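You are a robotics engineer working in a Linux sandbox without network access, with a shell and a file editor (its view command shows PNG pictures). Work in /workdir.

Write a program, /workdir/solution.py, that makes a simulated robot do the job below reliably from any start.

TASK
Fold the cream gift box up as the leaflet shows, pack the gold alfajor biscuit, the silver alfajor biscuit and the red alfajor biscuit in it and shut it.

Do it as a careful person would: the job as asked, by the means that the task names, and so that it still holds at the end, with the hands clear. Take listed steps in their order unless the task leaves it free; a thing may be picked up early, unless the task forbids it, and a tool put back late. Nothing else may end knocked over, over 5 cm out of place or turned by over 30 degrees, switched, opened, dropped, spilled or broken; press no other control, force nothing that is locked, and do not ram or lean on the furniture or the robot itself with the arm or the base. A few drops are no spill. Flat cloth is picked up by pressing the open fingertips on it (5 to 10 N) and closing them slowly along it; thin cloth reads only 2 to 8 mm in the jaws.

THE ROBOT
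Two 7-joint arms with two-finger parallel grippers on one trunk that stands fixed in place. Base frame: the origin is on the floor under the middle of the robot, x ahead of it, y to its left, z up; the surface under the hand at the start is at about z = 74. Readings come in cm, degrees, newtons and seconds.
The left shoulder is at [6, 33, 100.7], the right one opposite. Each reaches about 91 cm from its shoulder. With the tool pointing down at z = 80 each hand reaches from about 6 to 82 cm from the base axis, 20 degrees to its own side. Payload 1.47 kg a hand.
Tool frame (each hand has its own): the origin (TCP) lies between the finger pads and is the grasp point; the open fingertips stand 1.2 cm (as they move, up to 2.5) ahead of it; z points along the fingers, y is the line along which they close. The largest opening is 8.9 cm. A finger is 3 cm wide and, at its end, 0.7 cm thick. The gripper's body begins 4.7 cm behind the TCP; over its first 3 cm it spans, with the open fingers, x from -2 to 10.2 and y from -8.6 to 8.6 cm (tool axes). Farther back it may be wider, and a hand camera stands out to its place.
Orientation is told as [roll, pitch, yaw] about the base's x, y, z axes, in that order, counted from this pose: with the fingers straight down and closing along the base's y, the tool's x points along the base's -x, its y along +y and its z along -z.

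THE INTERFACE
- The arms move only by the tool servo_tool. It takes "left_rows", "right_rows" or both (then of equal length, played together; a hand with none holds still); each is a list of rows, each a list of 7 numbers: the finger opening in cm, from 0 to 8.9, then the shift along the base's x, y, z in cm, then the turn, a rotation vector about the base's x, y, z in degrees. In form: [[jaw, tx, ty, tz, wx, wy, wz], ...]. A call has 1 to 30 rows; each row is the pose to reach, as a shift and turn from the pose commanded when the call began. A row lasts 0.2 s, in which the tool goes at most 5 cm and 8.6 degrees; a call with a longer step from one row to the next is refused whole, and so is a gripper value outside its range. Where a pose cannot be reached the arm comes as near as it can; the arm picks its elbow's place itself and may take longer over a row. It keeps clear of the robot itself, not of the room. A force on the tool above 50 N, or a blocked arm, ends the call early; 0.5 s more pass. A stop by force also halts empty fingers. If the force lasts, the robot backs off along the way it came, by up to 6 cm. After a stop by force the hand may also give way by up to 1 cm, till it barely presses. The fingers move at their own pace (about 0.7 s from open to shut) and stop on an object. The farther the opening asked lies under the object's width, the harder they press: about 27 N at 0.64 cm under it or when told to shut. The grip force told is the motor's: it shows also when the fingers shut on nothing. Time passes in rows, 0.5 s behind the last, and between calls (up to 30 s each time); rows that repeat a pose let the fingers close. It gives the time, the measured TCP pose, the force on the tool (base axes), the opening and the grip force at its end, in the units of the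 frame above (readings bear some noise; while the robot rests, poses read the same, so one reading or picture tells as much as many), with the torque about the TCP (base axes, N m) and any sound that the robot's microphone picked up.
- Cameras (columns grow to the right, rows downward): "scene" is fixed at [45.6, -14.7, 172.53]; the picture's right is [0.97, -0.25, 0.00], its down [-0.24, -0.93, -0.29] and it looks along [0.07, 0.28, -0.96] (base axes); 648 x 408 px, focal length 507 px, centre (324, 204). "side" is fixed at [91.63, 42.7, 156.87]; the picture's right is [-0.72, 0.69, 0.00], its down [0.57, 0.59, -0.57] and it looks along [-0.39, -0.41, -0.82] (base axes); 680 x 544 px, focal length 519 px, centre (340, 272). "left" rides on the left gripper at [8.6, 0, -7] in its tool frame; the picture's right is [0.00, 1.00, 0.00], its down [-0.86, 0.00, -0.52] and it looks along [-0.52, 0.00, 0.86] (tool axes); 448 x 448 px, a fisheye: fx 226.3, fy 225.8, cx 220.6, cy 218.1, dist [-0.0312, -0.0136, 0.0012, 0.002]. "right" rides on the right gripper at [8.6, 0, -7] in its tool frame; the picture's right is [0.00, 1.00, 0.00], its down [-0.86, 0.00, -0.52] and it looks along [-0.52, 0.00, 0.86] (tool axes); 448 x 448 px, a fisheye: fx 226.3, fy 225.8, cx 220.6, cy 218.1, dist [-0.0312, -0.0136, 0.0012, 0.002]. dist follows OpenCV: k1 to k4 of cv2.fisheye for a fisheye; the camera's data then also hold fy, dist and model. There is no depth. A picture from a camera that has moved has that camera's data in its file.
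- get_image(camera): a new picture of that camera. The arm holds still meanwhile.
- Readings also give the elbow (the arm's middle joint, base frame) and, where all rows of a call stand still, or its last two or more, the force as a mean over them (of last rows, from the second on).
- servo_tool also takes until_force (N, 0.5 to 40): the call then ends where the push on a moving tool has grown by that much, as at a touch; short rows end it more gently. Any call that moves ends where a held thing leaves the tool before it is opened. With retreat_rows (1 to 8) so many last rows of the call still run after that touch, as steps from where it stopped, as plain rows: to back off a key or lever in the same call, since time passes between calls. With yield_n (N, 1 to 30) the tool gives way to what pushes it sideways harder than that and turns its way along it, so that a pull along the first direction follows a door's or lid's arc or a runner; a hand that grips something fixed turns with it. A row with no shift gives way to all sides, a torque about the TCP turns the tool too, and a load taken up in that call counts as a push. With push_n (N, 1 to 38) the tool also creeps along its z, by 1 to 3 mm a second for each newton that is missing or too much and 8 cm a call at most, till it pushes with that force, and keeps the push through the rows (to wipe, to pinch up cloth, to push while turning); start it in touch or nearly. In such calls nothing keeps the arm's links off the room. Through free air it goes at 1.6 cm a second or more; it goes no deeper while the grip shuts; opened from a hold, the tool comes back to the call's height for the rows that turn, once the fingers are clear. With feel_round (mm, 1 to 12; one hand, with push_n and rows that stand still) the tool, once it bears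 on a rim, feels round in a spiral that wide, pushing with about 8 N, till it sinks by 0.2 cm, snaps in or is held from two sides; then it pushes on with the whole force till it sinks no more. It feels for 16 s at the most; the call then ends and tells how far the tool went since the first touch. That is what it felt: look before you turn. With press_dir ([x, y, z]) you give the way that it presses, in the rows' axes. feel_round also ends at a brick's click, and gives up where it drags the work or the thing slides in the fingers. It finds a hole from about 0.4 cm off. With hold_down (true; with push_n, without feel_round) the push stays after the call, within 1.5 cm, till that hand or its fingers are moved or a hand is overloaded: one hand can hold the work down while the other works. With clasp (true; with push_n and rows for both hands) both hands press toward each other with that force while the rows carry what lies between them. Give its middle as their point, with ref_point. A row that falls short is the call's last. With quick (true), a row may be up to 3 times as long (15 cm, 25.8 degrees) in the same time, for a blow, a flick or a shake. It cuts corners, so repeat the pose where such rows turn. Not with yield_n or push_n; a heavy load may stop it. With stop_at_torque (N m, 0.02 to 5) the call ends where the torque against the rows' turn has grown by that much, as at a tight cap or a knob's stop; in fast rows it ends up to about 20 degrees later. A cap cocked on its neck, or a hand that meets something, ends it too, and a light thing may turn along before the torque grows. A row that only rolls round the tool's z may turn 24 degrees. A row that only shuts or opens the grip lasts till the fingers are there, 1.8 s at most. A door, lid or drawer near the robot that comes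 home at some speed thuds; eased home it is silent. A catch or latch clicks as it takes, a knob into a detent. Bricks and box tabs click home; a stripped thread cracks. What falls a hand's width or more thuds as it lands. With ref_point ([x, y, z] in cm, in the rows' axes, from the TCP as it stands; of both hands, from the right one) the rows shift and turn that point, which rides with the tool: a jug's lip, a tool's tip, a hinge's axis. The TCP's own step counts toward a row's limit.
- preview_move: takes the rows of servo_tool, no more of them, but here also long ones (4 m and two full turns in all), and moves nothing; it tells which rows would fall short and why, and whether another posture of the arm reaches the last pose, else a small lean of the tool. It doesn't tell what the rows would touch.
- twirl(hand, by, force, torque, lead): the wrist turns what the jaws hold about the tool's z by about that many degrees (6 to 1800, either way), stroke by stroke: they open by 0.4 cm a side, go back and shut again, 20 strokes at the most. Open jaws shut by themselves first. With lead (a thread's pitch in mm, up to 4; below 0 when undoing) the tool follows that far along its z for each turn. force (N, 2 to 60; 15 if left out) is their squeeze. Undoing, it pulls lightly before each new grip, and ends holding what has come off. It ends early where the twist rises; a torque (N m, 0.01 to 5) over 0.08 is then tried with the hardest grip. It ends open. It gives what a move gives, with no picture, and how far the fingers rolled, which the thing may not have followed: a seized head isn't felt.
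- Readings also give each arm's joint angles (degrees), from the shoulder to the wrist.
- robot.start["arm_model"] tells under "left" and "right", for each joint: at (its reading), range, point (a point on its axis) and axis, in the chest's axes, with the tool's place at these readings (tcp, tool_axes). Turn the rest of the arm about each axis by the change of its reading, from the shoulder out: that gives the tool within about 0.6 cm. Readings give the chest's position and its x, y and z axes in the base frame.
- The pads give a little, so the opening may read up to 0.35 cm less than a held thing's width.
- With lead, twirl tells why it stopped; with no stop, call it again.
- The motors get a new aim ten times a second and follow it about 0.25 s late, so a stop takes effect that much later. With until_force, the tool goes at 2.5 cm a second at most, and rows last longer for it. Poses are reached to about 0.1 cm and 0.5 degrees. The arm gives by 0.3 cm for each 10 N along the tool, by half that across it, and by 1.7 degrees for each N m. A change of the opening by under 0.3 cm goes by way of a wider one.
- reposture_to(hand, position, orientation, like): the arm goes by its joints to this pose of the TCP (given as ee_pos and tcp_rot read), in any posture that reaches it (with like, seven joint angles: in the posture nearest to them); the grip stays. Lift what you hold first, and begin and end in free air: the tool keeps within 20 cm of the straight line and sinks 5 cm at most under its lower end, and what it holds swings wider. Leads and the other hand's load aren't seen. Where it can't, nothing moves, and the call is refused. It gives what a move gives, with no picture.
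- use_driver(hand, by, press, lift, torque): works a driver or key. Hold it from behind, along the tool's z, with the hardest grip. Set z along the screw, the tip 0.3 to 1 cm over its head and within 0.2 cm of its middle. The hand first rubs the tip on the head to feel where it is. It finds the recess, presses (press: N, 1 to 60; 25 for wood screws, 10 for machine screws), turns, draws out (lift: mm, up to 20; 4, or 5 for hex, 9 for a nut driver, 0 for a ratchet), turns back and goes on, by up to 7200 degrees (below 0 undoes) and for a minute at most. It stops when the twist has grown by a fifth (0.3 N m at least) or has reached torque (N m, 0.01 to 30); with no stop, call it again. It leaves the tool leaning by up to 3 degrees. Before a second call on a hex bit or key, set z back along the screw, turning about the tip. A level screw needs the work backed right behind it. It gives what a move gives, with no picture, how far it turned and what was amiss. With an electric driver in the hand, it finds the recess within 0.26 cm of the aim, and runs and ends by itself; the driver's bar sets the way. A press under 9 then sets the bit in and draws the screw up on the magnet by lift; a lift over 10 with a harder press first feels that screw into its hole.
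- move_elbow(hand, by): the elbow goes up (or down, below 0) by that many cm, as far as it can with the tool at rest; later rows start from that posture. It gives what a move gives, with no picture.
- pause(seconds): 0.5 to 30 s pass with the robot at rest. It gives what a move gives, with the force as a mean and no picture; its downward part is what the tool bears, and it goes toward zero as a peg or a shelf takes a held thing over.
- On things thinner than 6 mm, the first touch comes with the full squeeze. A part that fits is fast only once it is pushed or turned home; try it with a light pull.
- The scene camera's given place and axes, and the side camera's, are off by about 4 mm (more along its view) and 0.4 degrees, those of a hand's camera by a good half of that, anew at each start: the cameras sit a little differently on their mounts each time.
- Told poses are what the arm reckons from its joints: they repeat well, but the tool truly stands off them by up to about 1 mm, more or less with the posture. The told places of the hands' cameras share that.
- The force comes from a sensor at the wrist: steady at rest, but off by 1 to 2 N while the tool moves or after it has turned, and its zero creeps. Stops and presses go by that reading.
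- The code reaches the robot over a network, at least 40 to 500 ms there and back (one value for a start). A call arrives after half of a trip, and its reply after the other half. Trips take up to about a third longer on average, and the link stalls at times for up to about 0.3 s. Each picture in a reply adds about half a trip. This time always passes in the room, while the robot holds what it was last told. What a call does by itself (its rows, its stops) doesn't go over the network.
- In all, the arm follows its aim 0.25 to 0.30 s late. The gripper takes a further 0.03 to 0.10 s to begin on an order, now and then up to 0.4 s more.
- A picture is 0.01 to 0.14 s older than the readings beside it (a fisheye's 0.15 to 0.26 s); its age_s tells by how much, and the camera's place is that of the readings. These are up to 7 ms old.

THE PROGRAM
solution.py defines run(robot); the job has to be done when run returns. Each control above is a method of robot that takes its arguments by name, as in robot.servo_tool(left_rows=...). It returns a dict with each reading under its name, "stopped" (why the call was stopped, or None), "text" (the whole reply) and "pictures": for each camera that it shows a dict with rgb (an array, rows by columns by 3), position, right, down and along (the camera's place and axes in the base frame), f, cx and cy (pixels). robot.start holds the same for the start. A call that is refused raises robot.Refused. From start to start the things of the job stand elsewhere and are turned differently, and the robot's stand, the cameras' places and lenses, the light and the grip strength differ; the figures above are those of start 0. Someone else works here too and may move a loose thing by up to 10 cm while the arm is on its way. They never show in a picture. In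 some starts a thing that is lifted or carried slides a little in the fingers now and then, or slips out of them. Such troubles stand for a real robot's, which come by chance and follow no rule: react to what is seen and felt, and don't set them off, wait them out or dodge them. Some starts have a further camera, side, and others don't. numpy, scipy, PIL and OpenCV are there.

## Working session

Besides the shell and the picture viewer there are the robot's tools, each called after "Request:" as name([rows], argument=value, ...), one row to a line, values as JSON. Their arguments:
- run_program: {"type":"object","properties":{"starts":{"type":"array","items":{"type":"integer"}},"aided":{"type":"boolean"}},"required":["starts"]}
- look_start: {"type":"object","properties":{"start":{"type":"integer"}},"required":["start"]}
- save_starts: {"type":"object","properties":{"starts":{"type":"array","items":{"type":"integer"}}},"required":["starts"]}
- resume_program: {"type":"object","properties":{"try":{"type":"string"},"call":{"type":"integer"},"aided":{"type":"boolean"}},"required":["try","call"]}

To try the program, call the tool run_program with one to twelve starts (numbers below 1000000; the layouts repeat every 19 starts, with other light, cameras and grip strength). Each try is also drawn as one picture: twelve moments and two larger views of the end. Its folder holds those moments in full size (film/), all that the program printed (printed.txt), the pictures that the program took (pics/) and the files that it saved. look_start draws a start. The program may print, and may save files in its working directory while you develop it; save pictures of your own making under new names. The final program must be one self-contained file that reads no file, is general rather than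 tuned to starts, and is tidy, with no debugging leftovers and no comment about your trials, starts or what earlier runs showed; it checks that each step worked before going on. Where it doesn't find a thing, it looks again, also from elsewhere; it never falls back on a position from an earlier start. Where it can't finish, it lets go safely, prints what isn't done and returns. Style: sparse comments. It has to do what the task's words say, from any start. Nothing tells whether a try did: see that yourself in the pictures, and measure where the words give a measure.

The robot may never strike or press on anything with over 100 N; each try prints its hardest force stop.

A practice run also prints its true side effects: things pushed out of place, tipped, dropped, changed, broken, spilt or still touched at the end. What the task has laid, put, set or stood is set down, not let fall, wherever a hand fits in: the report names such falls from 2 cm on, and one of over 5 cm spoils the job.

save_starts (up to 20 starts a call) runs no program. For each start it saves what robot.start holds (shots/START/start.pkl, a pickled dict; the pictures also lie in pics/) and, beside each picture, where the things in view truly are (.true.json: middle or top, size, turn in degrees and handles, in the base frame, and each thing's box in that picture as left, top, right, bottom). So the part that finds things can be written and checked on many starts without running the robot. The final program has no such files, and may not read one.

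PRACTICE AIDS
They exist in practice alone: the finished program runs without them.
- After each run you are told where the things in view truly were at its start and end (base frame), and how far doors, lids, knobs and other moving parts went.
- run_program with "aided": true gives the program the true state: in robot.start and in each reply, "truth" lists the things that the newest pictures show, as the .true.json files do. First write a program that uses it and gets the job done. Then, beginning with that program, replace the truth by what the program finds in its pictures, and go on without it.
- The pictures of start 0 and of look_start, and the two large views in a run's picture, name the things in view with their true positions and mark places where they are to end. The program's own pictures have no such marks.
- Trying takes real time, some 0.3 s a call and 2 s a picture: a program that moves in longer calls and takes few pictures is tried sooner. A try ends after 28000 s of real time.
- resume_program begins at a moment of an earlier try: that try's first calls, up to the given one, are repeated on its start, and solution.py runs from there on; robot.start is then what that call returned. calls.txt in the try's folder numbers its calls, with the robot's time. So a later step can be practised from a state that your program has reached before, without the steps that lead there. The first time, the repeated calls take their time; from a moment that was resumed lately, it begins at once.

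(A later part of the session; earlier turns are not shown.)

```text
truly, parts that move: cream gift box left front ear turns from 90 (shut) to 0 (open) degrees: -0 at the start, -8.4 to 146.3 on the way, 89.5 at the end; cream gift box inner wall turns from 90 (shut) to 0 (open) degrees: -0 at the start, -1.6 to 108.1 on the way, 89.1 at the end; cream gift box wall top turns from 90 (shut) to 0 (open) degrees: -0 at the start, -0.5 to 97.7 on the way, 90 at the end; cream gift box front wall turns from 90 (shut) to 0 (open) degrees: -0 at the start, -0 to 91 on the way, 89.3 at the end; cream gift box left side turns from 90 (shut) to 0 (open) degrees: 0 at the start, -0.1 to 138.4 on the way, 89.6 at the end; cream gift box right front ear turns from 90 (shut) to 0 (open) degrees: -0 at the start, -8.5 to 146 on the way, 89.5 at the end; cream gift box right side turns from 90 (shut) to 0 (open) degrees: 0 at the start, 0 to 138.4 on the way, 89.2 at the end; cream gift box left back ear turns from 90 (shut) to 0 (open) degrees: 0 at the start, -8.3 to 144.8 on the way, 89.3 at the end
The box is folded, packed and shut.

start 2031: the program ran to its end; ended at 1085 s after 678 calls; force stops 0; side effects: none; picture: runs/065_start2031/film.png
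truly, at the start (base frame, cm): cream gift box middle [63.3, -3.3, 74.1], turned 117.0 degrees; alfajor biscuit middle [54.1, 19.4, 74.9], turned -62.0 degrees; cream gift box inside top [63.2, -3.4, 74.3], turned 117.0 degrees; alfajor biscuit middle [77.5, -24.6, 74.9], turned 77.0 degrees; alfajor biscuit middle [71.7, 21.0, 74.9], turned 85.0 degrees; cream gift box lid flap middle [43.8, -13.4, 74.1], turned to 0.0 degrees (shut 90.0, open 0.0); cream gift box lid middle [49.9, -10.3, 74.1], turned to -0.0 degrees (shut 90.0, open 0.0); cream gift box left lid wing middle [54.8, -20.4, 74.1], turned to 0.0 degrees (shut 90.0, open 0.0); cream gift box right lid wing middle [44.5, -0.4, 74.1], turned to 0.0 degrees (shut 90.0, open 0.0); cream gift box right back ear middle [50.8, 4.0, 74.1], turned to 0.0 degrees (shut 90.0, open 0.0); cream gift box back wall middle [56.4, -6.9, 74.1], turned to -0.0 degrees (shut 90.0, open 0.0); cream gift box right side middle [57.7, 7.6, 74.1], turned to 0.0 degrees (shut 90.0, open 0.0); cream gift box left back ear middle [62.1, -17.8, 74.1], turned to 0.0 degrees (shut 90.0, open 0.0); cream gift box right front ear middle [64.8, 11.3, 74.1], turned to -0.0 degrees (shut 90.0, open 0.0); cream gift box left side middle [69.0, -14.3, 74.1], turned to 0.0 degrees (shut 90.0, open 0.0); cream gift box front wall middle [70.3, 0.3, 74.1], turned to -0.0 degrees (shut 90.0, open 0.0)
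truly, at the end (base frame, cm): cream gift box middle [55.2, 0.9, 74.1], turned 0.0 degrees; alfajor biscuit middle [55.3, 1.5, 75.2], turned 28.0 degrees; cream gift box inside top [55.2, 1.0, 74.3], turned 0.0 degrees; alfajor biscuit middle [60.7, 1.1, 75.2], turned 166.0 degrees; alfajor biscuit middle [49.4, 1.3, 75.2], turned 168.0 degrees; cream gift box left back ear middle [47.5, 6.2, 76.3], turned to 89.3 degrees (shut 90.0, open 0.0); cream gift box back wall middle [55.2, 6.6, 76.3], turned to 87.1 degrees (shut 90.0, open 0.0); cream gift box wall top middle [55.2, -4.5, 78.5], turned to 90.1 degrees (shut 90.0, open 0.0); cream gift box left front ear middle [47.7, -4.5, 76.3], turned to 89.5 degrees (shut 90.0, open 0.0); cream gift box front wall middle [55.2, -4.8, 76.3], turned to 89.3 degrees (shut 90.0, open 0.0); cream gift box inner wall middle [55.2, -4.1, 76.3], turned to 89.0 degrees (shut 90.0, open 0.0); cream gift box lid flap middle [55.2, -3.7, 76.7], turned to 86.1 degrees (shut 90.0, open 0.0); cream gift box lid middle [55.2, 1.6, 78.4], turned to 93.3 degrees (shut 90.0, open 0.0); cream gift box left lid wing middle [45.6, 1.3, 76.9], turned to 93.1 degrees (shut 90.0, open 0.0); cream gift box right back ear middle [63.0, 6.2, 76.3], turned to 89.3 degrees (shut 90.0, open 0.0); cream gift box left side middle [45.0, 0.9, 76.3], turned to 89.4 degrees (shut 90.0, open 0.0)
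truly, parts that move: cream gift box lid flap turns from 90 (shut) to 0 (open) degrees: 0 at the start, 0 to 105.8 on the way, 86.1 at the end; cream gift box lid turns from 90 (shut) to 0 (open) degrees: -0 at the start, -0.2 to 93.3 on the way, 93.3 at the end; cream gift box left lid wing turns from 90 (shut) to 0 (open) degrees: 0 at the start, -0.1 to 158.7 on the way, 93.1 at the end; cream gift box right lid wing turns from 90 (shut) to 0 (open) degrees: 0 at the start, 0 to 159 on the way, 94.2 at the end; cream gift box right back ear turns from 90 (shut) to 0 (open) degrees: 0 at the start, -9 to 146.1 on the way, 89.3 at the end; cream gift box back wall turns from 90 (shut) to 0 (open) degrees: -0 at the start, -0.2 to 90.6 on the way, 87.1 at the end; cream gift box right side turns from 90 (shut) to 0 (open) degrees: 0 at the start, -0.1 to 138.6 on the way, 89.1 at the end; cream gift box left back ear turns from 90 (shut) to 0 (open) degrees: 0 at the start, -8.5 to 146.3 on the way, 89.3 at the end
The box is folded, packed and shut.

start 2000: the program ran to its end; ended at 1096 s after 594 calls; force stops 0; side effects: none; picture: runs/065_start2000/film.png
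truly, at the start (base frame, cm): cream gift box middle [56.8, 8.8, 74.1], turned -57.0 degrees; alfajor biscuit middle [66.3, 39.1, 74.9], turned 179.0 degrees; cream gift box inside top [56.9, 8.9, 74.3], turned -57.0 degrees; alfajor biscuit middle [63.4, -11.6, 74.9], turned -172.0 degrees; alfajor biscuit middle [50.9, 41.0, 74.9], turned -53.0 degrees; cream gift box left back ear middle [56.6, 23.4, 74.1], turned to 0.0 degrees (shut 90.0, open 0.0); cream gift box left lid wing middle [63.6, 26.6, 74.1], turned to 0.0 degrees (shut 90.0, open 0.0); cream gift box left side middle [50.1, 19.2, 74.1], turned to 0.0 degrees (shut 90.0, open 0.0); cream gift box inner wall middle [46.1, 1.9, 74.1], turned to -0.0 degrees (shut 90.0, open 0.0); cream gift box wall top middle [48.1, 3.2, 74.1], turned to -0.0 degrees (shut 90.0, open 0.0); cream gift box front wall middle [50.2, 4.6, 74.1], turned to -0.0 degrees (shut 90.0, open 0.0); cream gift box right front ear middle [56.7, -5.8, 74.1], turned to -0.0 degrees (shut 90.0, open 0.0); cream gift box left front ear middle [43.4, 14.8, 74.1], turned to -0.0 degrees (shut 90.0, open 0.0); cream gift box right side middle [63.5, -1.5, 74.1], turned to 0.0 degrees (shut 90.0, open 0.0); cream gift box back wall middle [63.4, 13.1, 74.1], turned to -0.0 degrees (shut 90.0, open 0.0); cream gift box lid middle [69.5, 17.1, 74.1], turned to -0.0 degrees (shut 90.0, open 0.0)
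truly, at the end (base frame, cm): cream gift box middle [54.1, 1.1, 74.1], turned 0.0 degrees; alfajor biscuit middle [54.3, 1.7, 75.2], turned -92.0 degrees; cream gift box inside top [54.1, 1.2, 74.3], turned 0.0 degrees; alfajor biscuit middle [60.0, 1.0, 75.2], turned -84.0 degrees; alfajor biscuit middle [48.2, 1.3, 75.2], turned 37.0 degrees; cream gift box left back ear middle [46.5, 6.5, 76.3], turned to 89.3 degrees (shut 90.0, open 0.0); cream gift box back wall middle [54.2, 6.8, 76.3], turned to 87.0 degrees (shut 90.0, open 0.0); cream gift box wall top middle [54.1, -4.3, 78.5], turned to 89.3 degrees (shut 90.0, open 0.0); cream gift box left front ear middle [46.7, -4.2, 76.3], turned to 89.5 degrees (shut 90.0, open 0.0); cream gift box front wall middle [54.1, -4.6, 76.3], turned to 89.3 degrees (shut 90.0, open 0.0); cream gift box inner wall middle [54.1, -3.9, 76.4], turned to 89.8 degrees (shut 90.0, open 0.0); cream gift box lid flap middle [54.1, -3.5, 76.7], turned to 86.2 degrees (shut 90.0, open 0.0); cream gift box lid middle [54.2, 1.8, 78.4], turned to 93.2 degrees (shut 90.0, open 0.0); cream gift box left lid wing middle [44.5, 1.6, 76.9], turned to 91.5 degrees (shut 90.0, open 0.0); cream gift box right back ear middle [61.9, 6.4, 76.3], turned to 89.3 degrees (shut 90.0, open 0.0); cream gift box left side middle [44.0, 1.1, 76.3], turned to 89.6 degrees (shut 90.0, open 0.0)
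truly, parts that move: cream gift box left back ear turns from 90 (shut) to 0 (open) degrees: 0 at the start, -7 to 146.7 on the way, 89.3 at the end; cream gift box left lid wing turns from 90 (shut) to 0 (open) degrees: 0 at the start, 0 to 156.3 on the way, 91.5 at the end; cream gift box left side turns from 90 (shut) to 0 (open) degrees: 0 at the start, 0 to 137.7 on the way, 89.6 at the end; cream gift box inner wall turns from 90 (shut) to 0 (open) degrees: -0 at the start, -1.3 to 108.3 on the way, 89.8 at the end; cream gift box wall top turns from 90 (shut) to 0 (open) degrees: -0 at the start, -0.7 to 98 on the way, 89.3 at the end; cream gift box front wall turns from 90 (shut) to 0 (open) degrees: -0 at the start, -0 to 91.1 on the way, 89.3 at the end; cream gift box right front ear turns from 90 (shut) to 0 (open) degrees: -0 at the start, -9.1 to 148.2 on the way, 89.5 at the end; cream gift box left front ear turns from 90 (shut) to 0 (open) degrees: -0 at the start, -7 to 145.2 on the way, 89.5 at the end
The box is folded, packed and shut.

start 2014: the program ran to its end; ended at 930 s after 578 calls; force stops 0; side effects: none; picture: runs/065_start2014/film.png
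truly, at the start (base frame, cm): cream gift box middle [57.4, 5.3, 74.1], turned -94.0 degrees; alfajor biscuit middle [76.2, 24.5, 74.9], turned 19.0 degrees; cream gift box inside top [57.5, 5.3, 74.3], turned -94.0 degrees; alfajor biscuit middle [53.8, -16.1, 74.9], turned -102.0 degrees; alfajor biscuit middle [45.9, 28.4, 74.9], turned 66.0 degrees; cream gift box right front ear middle [48.4, -6.3, 74.1], turned to -0.0 degrees (shut 90.0, open 0.0); cream gift box right side middle [56.4, -7.0, 74.1], turned to 0.0 degrees (shut 90.0, open 0.0); cream gift box right back ear middle [64.1, -7.5, 74.1], turned to 0.0 degrees (shut 90.0, open 0.0); cream gift box front wall middle [49.6, 5.9, 74.1], turned to -0.0 degrees (shut 90.0, open 0.0); cream gift box wall top middle [47.1, 6.1, 74.1], turned to -0.0 degrees (shut 90.0, open 0.0); cream gift box inner wall middle [44.7, 6.3, 74.1], turned to -0.0 degrees (shut 90.0, open 0.0); cream gift box left front ear middle [50.3, 18.2, 74.1], turned to -0.0 degrees (shut 90.0, open 0.0); cream gift box back wall middle [65.2, 4.7, 74.1], turned to -0.0 degrees (shut 90.0, open 0.0); cream gift box right lid wing middle [71.8, -7.1, 74.1], turned to 0.0 degrees (shut 90.0, open 0.0); cream gift box left side middle [58.3, 17.6, 74.1], turned to 0.0 degrees (shut 90.0, open 0.0); cream gift box lid middle [72.5, 4.1, 74.1], turned to -0.0 degrees (shut 90.0, open 0.0)
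truly, at the end (base frame, cm): cream gift box middle [54.1, 1.2, 74.1], turned -1.0 degrees; alfajor biscuit middle [54.2, 1.8, 75.2], turned 109.0 degrees; cream gift box inside top [54.1, 1.3, 74.3], turned -1.0 degrees; alfajor biscuit middle [59.8, 1.1, 75.2], turned -14.0 degrees; alfajor biscuit middle [48.3, 1.6, 75.2], turned 156.0 degrees; cream gift box left back ear middle [46.5, 6.6, 76.3], turned to 89.3 degrees (shut 90.0, open 0.0); cream gift box back wall middle [54.2, 6.9, 76.3], turned to 87.1 degrees (shut 90.0, open 0.0); cream gift box wall top middle [54.1, -4.2, 78.5], turned to 89.9 degrees (shut 90.0, open 0.0); cream gift box left front ear middle [46.6, -4.1, 76.3], turned to 89.5 degrees (shut 90.0, open 0.0); cream gift box front wall middle [54.1, -4.5, 76.3], turned to 89.3 degrees (shut 90.0, open 0.0); cream gift box inner wall middle [54.1, -3.8, 76.3], turned to 89.2 degrees (shut 90.0, open 0.0); cream gift box lid flap middle [54.1, -3.4, 76.6], turned to 86.1 degrees (shut 90.0, open 0.0); cream gift box lid middle [54.1, 1.9, 78.4], turned to 93.4 degrees (shut 90.0, open 0.0); cream gift box left lid wing middle [44.5, 1.7, 76.9], turned to 93.6 degrees (shut 90.0, open 0.0); cream gift box right back ear middle [61.9, 6.4, 76.3], turned to 89.3 degrees (shut 90.0, open 0.0); cream gift box left side middle [44.0, 1.2, 76.3], turned to 89.6 degrees (shut 90.0, open 0.0)
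truly, parts that move: cream gift box right front ear turns from 90 (shut) to 0 (open) degrees: -0 at the start, -8.2 to 148.9 on the way, 89.5 at the end; cream gift box right side turns from 90 (shut) to 0 (open) degrees: 0 at the start, -0.1 to 138.3 on the way, 89.1 at the end; cream gift box right back ear turns from 90 (shut) to 0 (open) degrees: 0 at the start, -8.2 to 146.5 on the way, 89.3 at the end; cream gift box front wall turns from 90 (shut) to 0 (open) degrees: -0 at the start, -0 to 91.3 on the way, 89.3 at the end; cream gift box wall top turns from 90 (shut) to 0 (open) degrees: -0 at the start, -0.6 to 97.4 on the way, 89.9 at the end; cream gift box inner wall turns from 90 (shut) to 0 (open) degrees: -0 at the start, -1.8 to 108.6 on the way, 89.2 at the end; cream gift box left front ear turns from 90 (shut) to 0 (open) degrees: -0 at the start, -8.7 to 146.9 on the way, 89.5 at the end; cream gift box back wall turns from 90 (shut) to 0 (open) degrees: -0 at the start, -0.1 to 90.6 on the way, 87.1 at the end
The box is folded, packed and shut.

start 2008: the program ran to its end; ended at 1072 s after 608 calls; force stops 0; side effects: none; picture: runs/065_start2008/film.png
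truly, at the start (base frame, cm): cream gift box middle [65.9, 17.0, 74.1], turned 169.0 degrees; alfajor biscuit middle [52.2, 34.5, 74.9], turned 176.0 degrees; cream gift box inside top [65.8, 16.8, 74.3], turned 169.0 degrees; alfajor biscuit middle [48.6, -7.7, 74.9], turned -1.0 degrees; alfajor biscuit middle [46.0, 18.4, 74.9], turned 132.0 degrees; cream gift box right lid wing middle [51.8, 4.1, 74.1], turned to 0.0 degrees (shut 90.0, open 0.0); cream gift box right front ear middle [55.4, 27.3, 74.1], turned to -0.0 degrees (shut 90.0, open 0.0); cream gift box right side middle [53.8, 19.4, 74.1], turned to 0.0 degrees (shut 90.0, open 0.0); cream gift box lid flap middle [61.5, -4.6, 74.1], turned to 0.0 degrees (shut 90.0, open 0.0); cream gift box lid middle [62.9, 2.1, 74.1], turned to -0.0 degrees (shut 90.0, open 0.0); cream gift box right back ear middle [52.3, 11.8, 74.1], turned to 0.0 degrees (shut 90.0, open 0.0); cream gift box front wall middle [67.4, 24.6, 74.1], turned to -0.0 degrees (shut 90.0, open 0.0); cream gift box wall top middle [67.9, 27.1, 74.1], turned to -0.0 degrees (shut 90.0, open 0.0); cream gift box back wall middle [64.3, 9.3, 74.1], turned to -0.0 degrees (shut 90.0, open 0.0); cream gift box inner wall middle [68.4, 29.5, 74.1], turned to -0.0 degrees (shut 90.0, open 0.0); cream gift box left lid wing middle [73.8, -0.3, 74.1], turned to 0.0 degrees (shut 90.0, open 0.0)
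truly, at the end (base frame, cm): cream gift box middle [54.1, 1.0, 74.1], turned 0.0 degrees; alfajor biscuit middle [54.1, 1.6, 75.2], turned -94.0 degrees; cream gift box inside top [54.1, 1.1, 74.3], turned 0.0 degrees; alfajor biscuit middle [59.8, 0.8, 75.2], turned 87.0 degrees; alfajor biscuit middle [48.1, 1.2, 75.2], turned -138.0 degrees; cream gift box left back ear middle [46.4, 6.3, 76.3], turned to 89.3 degrees (shut 90.0, open 0.0); cream gift box back wall middle [54.1, 6.7, 76.3], turned to 87.0 degrees (shut 90.0, open 0.0); cream gift box wall top middle [54.1, -4.4, 78.5], turned to 89.2 degrees (shut 90.0, open 0.0); cream gift box left front ear middle [46.7, -4.4, 76.3], turned to 89.5 degrees (shut 90.0, open 0.0); cream gift box front wall middle [54.1, -4.7, 76.3], turned to 89.3 degrees (shut 90.0, open 0.0); cream gift box inner wall middle [54.1, -4.0, 76.4], turned to 89.8 degrees (shut 90.0, open 0.0); cream gift box lid flap middle [54.1, -3.6, 76.8], turned to 86.6 degrees (shut 90.0, open 0.0); cream gift box lid middle [54.1, 1.7, 78.5], turned to 92.7 degrees (shut 90.0, open 0.0); cream gift box right back ear middle [61.8, 6.3, 76.3], turned to 89.3 degrees (shut 90.0, open 0.0); cream gift box left lid wing middle [44.5, 1.4, 76.9], turned to 94.3 degrees (shut 90.0, open 0.0); cream gift box left side middle [43.9, 1.0, 76.3], turned to 89.7 degrees (shut 90.0, open 0.0)
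truly, parts that move: cream gift box right lid wing turns from 90 (shut) to 0 (open) degrees: 0 at the start, -0.1 to 157.4 on the way, 93.5 at the end; cream gift box right front ear turns from 90 (shut) to 0 (open) degrees: -0 at the start, -8.8 to 148.5 on the way, 89.5 at the end; cream gift box right side turns from 90 (shut) to 0 (open) degrees: 0 at the start, 0 to 138.6 on the way, 89.1 at the end; cream gift box lid flap turns from 90 (shut) to 0 (open) degrees: 0 at the start, -0.1 to 104.1 on the way, 86.6 at the end; cream gift box lid turns from 90 (shut) to 0 (open) degrees: -0 at the start, -0.2 to 92.7 on the way, 92.7 at the end; cream gift box right back ear turns from 90 (shut) to 0 (open) degrees: 0 at the start, -8.7 to 148.8 on the way, 89.3 at the end; cream gift box front wall turns from 90 (shut) to 0 (open) degrees: -0 at the start, -0.1 to 91.2 on the way, 89.3 at the end; cream gift box wall top turns from 90 (shut) to 0 (open) degrees: -0 at the start, -0.5 to 98.7 on the way, 89.2 at the end
The box is folded, packed and shut.

start 2036: the program ran to its end; ended at 1090 s after 667 calls; force stops 0; side effects: none; picture: runs/065_start2036/film.png
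truly, at the start (base frame, cm): cream gift box middle [58.7, -11.5, 74.1], turned -25.0 degrees; alfajor biscuit middle [71.8, 19.0, 74.9], turned 20.0 degrees; cream gift box inside top [58.8, -11.3, 74.3], turned -25.0 degrees; alfajor biscuit middle [63.0, -42.1, 74.9], turned 15.0 degrees; alfajor biscuit middle [63.6, 28.1, 74.9], turned 89.0 degrees; cream gift box inner wall middle [53.4, -23.0, 74.1], turned to -0.0 degrees (shut 90.0, open 0.0); cream gift box wall top middle [54.4, -20.8, 74.1], turned to -0.0 degrees (shut 90.0, open 0.0); cream gift box front wall middle [55.5, -18.6, 74.1], turned to -0.0 degrees (shut 90.0, open 0.0); cream gift box left front ear middle [44.2, -13.6, 74.1], turned to -0.0 degrees (shut 90.0, open 0.0); cream gift box left side middle [47.5, -6.3, 74.1], turned to 0.0 degrees (shut 90.0, open 0.0); cream gift box right front ear middle [66.5, -23.9, 74.1], turned to -0.0 degrees (shut 90.0, open 0.0); cream gift box right side middle [69.9, -16.6, 74.1], turned to 0.0 degrees (shut 90.0, open 0.0); cream gift box back wall middle [62.0, -4.3, 74.1], turned to -0.0 degrees (shut 90.0, open 0.0); cream gift box left back ear middle [50.8, 0.7, 74.1], turned to 0.0 degrees (shut 90.0, open 0.0); cream gift box right back ear middle [73.1, -9.5, 74.1], turned to 0.0 degrees (shut 90.0, open 0.0); cream gift box lid middle [65.0, 2.3, 74.1], turned to -0.0 degrees (shut 90.0, open 0.0)
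truly, at the end (base frame, cm): cream gift box middle [55.2, 1.1, 74.1], turned 0.0 degrees; alfajor biscuit middle [55.2, 1.9, 75.2], turned 109.0 degrees; cream gift box inside top [55.2, 1.3, 74.3], turned 0.0 degrees; alfajor biscuit middle [60.9, 1.1, 75.2], turned 43.0 degrees; alfajor biscuit middle [49.2, 1.6, 75.2], turned 167.0 degrees; cream gift box left back ear middle [47.5, 6.5, 76.3], turned to 89.3 degrees (shut 90.0, open 0.0); cream gift box back wall middle [55.2, 6.9, 76.3], turned to 87.0 degrees (shut 90.0, open 0.0); cream gift box wall top middle [55.2, -4.3, 78.5], turned to 88.6 degrees (shut 90.0, open 0.0); cream gift box left front ear middle [47.7, -4.2, 76.3], turned to 89.5 degrees (shut 90.0, open 0.0); cream gift box front wall middle [55.2, -4.6, 76.3], turned to 89.3 degrees (shut 90.0, open 0.0); cream gift box inner wall middle [55.2, -3.9, 76.4], turned to 90.5 degrees (shut 90.0, open 0.0); cream gift box lid flap middle [55.2, -3.4, 76.7], turned to 86.5 degrees (shut 90.0, open 0.0); cream gift box lid middle [55.2, 1.8, 78.5], turned to 92.8 degrees (shut 90.0, open 0.0); cream gift box left lid wing middle [45.6, 1.6, 76.9], turned to 93.7 degrees (shut 90.0, open 0.0); cream gift box right back ear middle [63.0, 6.4, 76.3], turned to 89.3 degrees (shut 90.0, open 0.0); cream gift box left side middle [45.0, 1.2, 76.3], turned to 89.7 degrees (shut 90.0, open 0.0)
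truly, parts that move: cream gift box inner wall turns from 90 (shut) to 0 (open) degrees: -0 at the start, -1.5 to 109.9 on the way, 90.5 at the end; cream gift box wall top turns from 90 (shut) to 0 (open) degrees: -0 at the start, -0.5 to 98.6 on the way, 88.6 at the end; cream gift box front wall turns from 90 (shut) to 0 (open) degrees: -0 at the start, -0 to 91.1 on the way, 89.3 at the end; cream gift box left front ear turns from 90 (shut) to 0 (open) degrees: -0 at the start, -11.6 to 148.2 on the way, 89.5 at the end; cream gift box left side turns from 90 (shut) to 0 (open) degrees: 0 at the start, -0.1 to 139.9 on the way, 89.7 at the end; cream gift box right front ear turns from 90 (shut) to 0 (open) degrees: -0 at the start, -8.9 to 147.5 on the way, 89.5 at the end; cream gift box right side turns from 90 (shut) to 0 (open) degrees: 0 at the start, 0 to 138.6 on the way, 89.1 at the end; cream gift box back wall turns from 90 (shut) to 0 (open) degrees: -0 at the start, -0.1 to 90.6 on the way, 87 at the end
The box is folded, packed and shut.

start 2013: the program ran to its end; ended at 1126 s after 595 calls; force stops 0; side effects: none; picture: runs/065_start2013/film.png
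truly, at the start (base frame, cm): cream gift box middle [58.3, -5.0, 74.1], turned -58.0 degrees; alfajor biscuit middle [44.5, 15.5, 74.9], turned 36.0 degrees; cream gift box inside top [58.4, -4.9, 74.3], turned -58.0 degrees; alfajor biscuit middle [65.9, -27.8, 74.9], turned 11.0 degrees; alfajor biscuit middle [66.0, 32.6, 74.9], turned 133.0 degrees; cream gift box inner wall middle [47.4, -11.7, 74.1], turned to -0.0 degrees (shut 90.0, open 0.0); cream gift box wall top middle [49.5, -10.4, 74.1], turned to -0.0 degrees (shut 90.0, open 0.0); cream gift box front wall middle [51.6, -9.1, 74.1], turned to -0.0 degrees (shut 90.0, open 0.0); cream gift box right front ear middle [57.9, -19.7, 74.1], turned to -0.0 degrees (shut 90.0, open 0.0); cream gift box left front ear middle [45.0, 1.2, 74.1], turned to -0.0 degrees (shut 90.0, open 0.0); cream gift box right side middle [64.8, -15.5, 74.1], turned to 0.0 degrees (shut 90.0, open 0.0); cream gift box left side middle [51.8, 5.5, 74.1], turned to 0.0 degrees (shut 90.0, open 0.0); cream gift box back wall middle [64.9, -0.9, 74.1], turned to -0.0 degrees (shut 90.0, open 0.0); cream gift box left back ear middle [58.4, 9.5, 74.1], turned to 0.0 degrees (shut 90.0, open 0.0); cream gift box right back ear middle [71.3, -11.4, 74.1], turned to 0.0 degrees (shut 90.0, open 0.0); cream gift box left lid wing middle [65.5, 12.6, 74.1], turned to 0.0 degrees (shut 90.0, open 0.0)
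truly, at the end (base frame, cm): cream gift box middle [54.2, 1.4, 74.1], turned 0.0 degrees; alfajor biscuit middle [54.1, 2.0, 75.2], turned 126.0 degrees; cream gift box inside top [54.2, 1.5, 74.3], turned 0.0 degrees; alfajor biscuit middle [59.8, 1.3, 75.2], turned 99.0 degrees; alfajor biscuit middle [48.2, 1.7, 75.2], turned -137.0 degrees; cream gift box left back ear middle [46.5, 6.7, 76.3], turned to 89.3 degrees (shut 90.0, open 0.0); cream gift box back wall middle [54.2, 7.1, 76.3], turned to 87.0 degrees (shut 90.0, open 0.0); cream gift box wall top middle [54.2, -4.0, 78.5], turned to 89.0 degrees (shut 90.0, open 0.0); cream gift box left front ear middle [46.8, -4.0, 76.3], turned to 89.5 degrees (shut 90.0, open 0.0); cream gift box front wall middle [54.2, -4.3, 76.3], turned to 89.3 degrees (shut 90.0, open 0.0); cream gift box lid middle [54.2, 2.1, 78.5], turned to 92.7 degrees (shut 90.0, open 0.0); cream gift box inner wall middle [54.2, -3.6, 76.4], turned to 90.1 degrees (shut 90.0, open 0.0); cream gift box lid flap middle [54.2, -3.2, 76.8], turned to 86.6 degrees (shut 90.0, open 0.0); cream gift box left lid wing middle [44.6, 1.8, 76.9], turned to 92.9 degrees (shut 90.0, open 0.0); cream gift box right back ear middle [62.0, 6.7, 76.3], turned to 89.3 degrees (shut 90.0, open 0.0); cream gift box left side middle [44.1, 1.4, 76.3], turned to 89.6 degrees (shut 90.0, open 0.0)
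truly, parts that move: cream gift box inner wall turns from 90 (shut) to 0 (open) degrees: -0 at the start, -1.5 to 109.9 on the way, 90.1 at the end; cream gift box wall top turns from 90 (shut) to 0 (open) degrees: -0 at the start, -0.5 to 98.2 on the way, 89 at the end; cream gift box front wall turns from 90 (shut) to 0 (open) degrees: -0 at the start, -0 to 90.8 on the way, 89.3 at the end; cream gift box right front ear turns from 90 (shut) to 0 (open) degrees: -0 at the start, -7.9 to 146.1 on the way, 89.5 at the end; cream gift box left front ear turns from 90 (shut) to 0 (open) degrees: -0 at the start, -9.4 to 147.7 on the way, 89.5 at the end; cream gift box right side turns from 90 (shut) to 0 (open) degrees: 0 at the start, 0 to 138.1 on the way, 89 at the end; cream gift box left side turns from 90 (shut) to 0 (open) degrees: 0 at the start, -0.1 to 138.9 on the way, 89.6 at the end; cream gift box back wall turns from 90 (shut) to 0 (open) degrees: -0 at the start, -0.1 to 90.6 on the way, 87 at the end
The box is folded, packed and shut.

start 2022: the program ran to its end; ended at 1005 s after 632 calls; force stops 0; side effects: none; picture: runs/065_start2022/film.png
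truly, at the start (base frame, cm): cream gift box middle [61.7, -1.0, 74.1], turned 122.0 degrees; alfajor biscuit middle [40.0, 17.4, 74.9], turned 163.0 degrees; cream gift box inside top [61.6, -1.1, 74.3], turned 122.0 degrees; alfajor biscuit middle [56.7, -37.1, 74.9], turned 101.0 degrees; alfajor biscuit middle [59.2, 20.4, 74.9], turned 54.0 degrees; cream gift box right back ear middle [48.6, 5.2, 74.1], turned to 0.0 degrees (shut 90.0, open 0.0); cream gift box right side middle [55.1, 9.4, 74.1], turned to 0.0 degrees (shut 90.0, open 0.0); cream gift box right lid wing middle [42.7, 0.2, 74.1], turned to 0.0 degrees (shut 90.0, open 0.0); cream gift box right front ear middle [61.9, 13.7, 74.1], turned to -0.0 degrees (shut 90.0, open 0.0); cream gift box back wall middle [55.1, -5.2, 74.1], turned to -0.0 degrees (shut 90.0, open 0.0); cream gift box lid flap middle [43.1, -12.8, 74.1], turned to 0.0 degrees (shut 90.0, open 0.0); cream gift box lid middle [48.9, -9.1, 74.1], turned to -0.0 degrees (shut 90.0, open 0.0); cream gift box front wall middle [68.3, 3.2, 74.1], turned to -0.0 degrees (shut 90.0, open 0.0); cream gift box wall top middle [70.4, 4.5, 74.1], turned to -0.0 degrees (shut 90.0, open 0.0); cream gift box left lid wing middle [54.7, -18.8, 74.1], turned to 0.0 degrees (shut 90.0, open 0.0); cream gift box inner wall middle [72.5, 5.8, 74.1], turned to -0.0 degrees (shut 90.0, open 0.0)
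truly, at the end (base frame, cm): cream gift box middle [54.1, 1.0, 74.1], turned 0.0 degrees; alfajor biscuit middle [54.2, 1.6, 75.2], turned -106.0 degrees; cream gift box inside top [54.1, 1.2, 74.3], turned 0.0 degrees; alfajor biscuit middle [59.7, 0.9, 75.2], turned -170.0 degrees; alfajor biscuit middle [48.2, 1.4, 75.2], turned 144.0 degrees; cream gift box left back ear middle [46.4, 6.4, 76.3], turned to 89.3 degrees (shut 90.0, open 0.0); cream gift box back wall middle [54.2, 6.8, 76.3], turned to 87.0 degrees (shut 90.0, open 0.0); cream gift box wall top middle [54.1, -4.3, 78.5], turned to 89.0 degrees (shut 90.0, open 0.0); cream gift box left front ear middle [46.6, -4.3, 76.3], turned to 89.5 degrees (shut 90.0, open 0.0); cream gift box front wall middle [54.1, -4.7, 76.3], turned to 89.3 degrees (shut 90.0, open 0.0); cream gift box inner wall middle [54.1, -3.9, 76.4], turned to 90.1 degrees (shut 90.0, open 0.0); cream gift box lid flap middle [54.1, -3.5, 76.7], turned to 86.4 degrees (shut 90.0, open 0.0); cream gift box lid middle [54.1, 1.8, 78.4], turned to 93.0 degrees (shut 90.0, open 0.0); cream gift box left lid wing middle [44.5, 1.6, 76.9], turned to 92.4 degrees (shut 90.0, open 0.0); cream gift box right back ear middle [61.9, 6.3, 76.3], turned to 89.3 degrees (shut 90.0, open 0.0); cream gift box left side middle [44.0, 1.1, 76.3], turned to 89.4 degrees (shut 90.0, open 0.0)
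truly, parts that move: cream gift box right back ear turns from 90 (shut) to 0 (open) degrees: 0 at the start, -9.4 to 147.5 on the way, 89.3 at the end; cream gift box right side turns from 90 (shut) to 0 (open) degrees: 0 at the start, -0.2 to 138.9 on the way, 89.1 at the end; cream gift box right lid wing turns from 90 (shut) to 0 (open) degrees: 0 at the start, -0.1 to 159.8 on the way, 93.7 at the end; cream gift box right front ear turns from 90 (shut) to 0 (open) degrees: -0 at the start, -9.5 to 146.9 on the way, 89.5 at the end; cream gift box back wall turns from 90 (shut) to 0 (open) degrees: -0 at the start, -0.1 to 90.6 on the way, 87 at the end; cream gift box lid flap turns from 90 (shut) to 0 (open) degrees: 0 at the start, 0 to 100 on the way, 86.4 at the end; cream gift box lid turns from 90 (shut) to 0 (open) degrees: -0 at the start, -0.2 to 93 on the way, 93 at the end; cream gift box front wall turns from 90 (shut) to 0 (open) degrees: -0 at the start, -0 to 90.7 on the way, 89.3 at the end
The box is folded, packed and shut.
```

```bash
cd /workdir && python3 tools/sum.py 065 2>&1 | tail -80; grep -i "silver" runs/065_start1021/log.txt | tail -8
```

```text
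Wed Dec 23 07:50:06 2026
065_start1021 looks 1 4 2 2 3 1 6 3 2 qmin 0.88 bare [] err [0.28, 0.15]  back wall=83.0/87 lid=96.2/93 flap=88.8/86 DONE
065_start2000 looks 1 4 2 2 3 1 6 3 2 qmin 0.92 bare [] err [0.12, 0.21]  back wall=83.1/87 lid=93.4/93 flap=56.1/86 DONE
065_start2008 looks 1 5 2 2 3 1 6 3 2 qmin 0.89 bare [] err [0.13, 0.26]  back wall=83.6/87 lid=93.0/93 flap=88.0/87 DONE
065_start2013 looks 1 4 2 2 3 1 6 3 2 qmin 0.89 bare [] err [0.17, 0.28]  back wall=84.4/87 lid=92.5/93 flap=88.0/87 DONE
065_start2014 looks 1 4 2 2 3 1 6 3 2 qmin 0.87 bare [] err [0.25, 0.2]  back wall=85.1/87 lid=95.0/93 flap=88.8/86 DONE
065_start2019 looks 1 4 2 2 3 1 6 3 2 qmin 0.8 bare [] err [0.18, 0.31]  back wall=81.7/87 lid=110.3/93 flap=68.8/86 DONE
065_start2022 looks 1 5 2 2 3 1 6 3 2 qmin 0.91 bare [] err [0.12, 0.17]  back wall=86.1/87 lid=93.8/93 flap=88.0/86 DONE
065_start2031 looks 1 6 2 2 3 1 6 3 2 qmin 0.9 bare [] err [0.2, 0.15]  back wall=82.7/87 lid=97.1/93 flap=88.8/86 DONE
065_start2036 looks 1 5 2 2 3 1 6 3 2 qmin 0.91 bare [] err [0.12, 0.15]  back wall=82.1/87 lid=94.1/93 flap=88.8/86 DONE
065_start2056 looks 1 4 2 2 3 1 6 3 2 qmin 0.92 bare [] err [0.17, 0.21]  back wall=82.3/87 lid=118.5/93 flap=72.6/86 DONE
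  b silver [ 50.47 -20.  ] [0.07 0.  ]
  b silver [ 50.51 -20.16] [ 0.11 -0.16]
  b silver [50.96 -4.35] [0.16 0.15]
  b silver [50.81 -4.29] [0.01 0.21]
  b silver [50.8 -4.3] [-0.   0.2]
  b silver [50.8  -4.35] [-0.    0.15]
  b silver [50.81 -4.3 ] [0.01 0.2 ]
  b silver [50.8  -4.33] [-0.    0.17]
```

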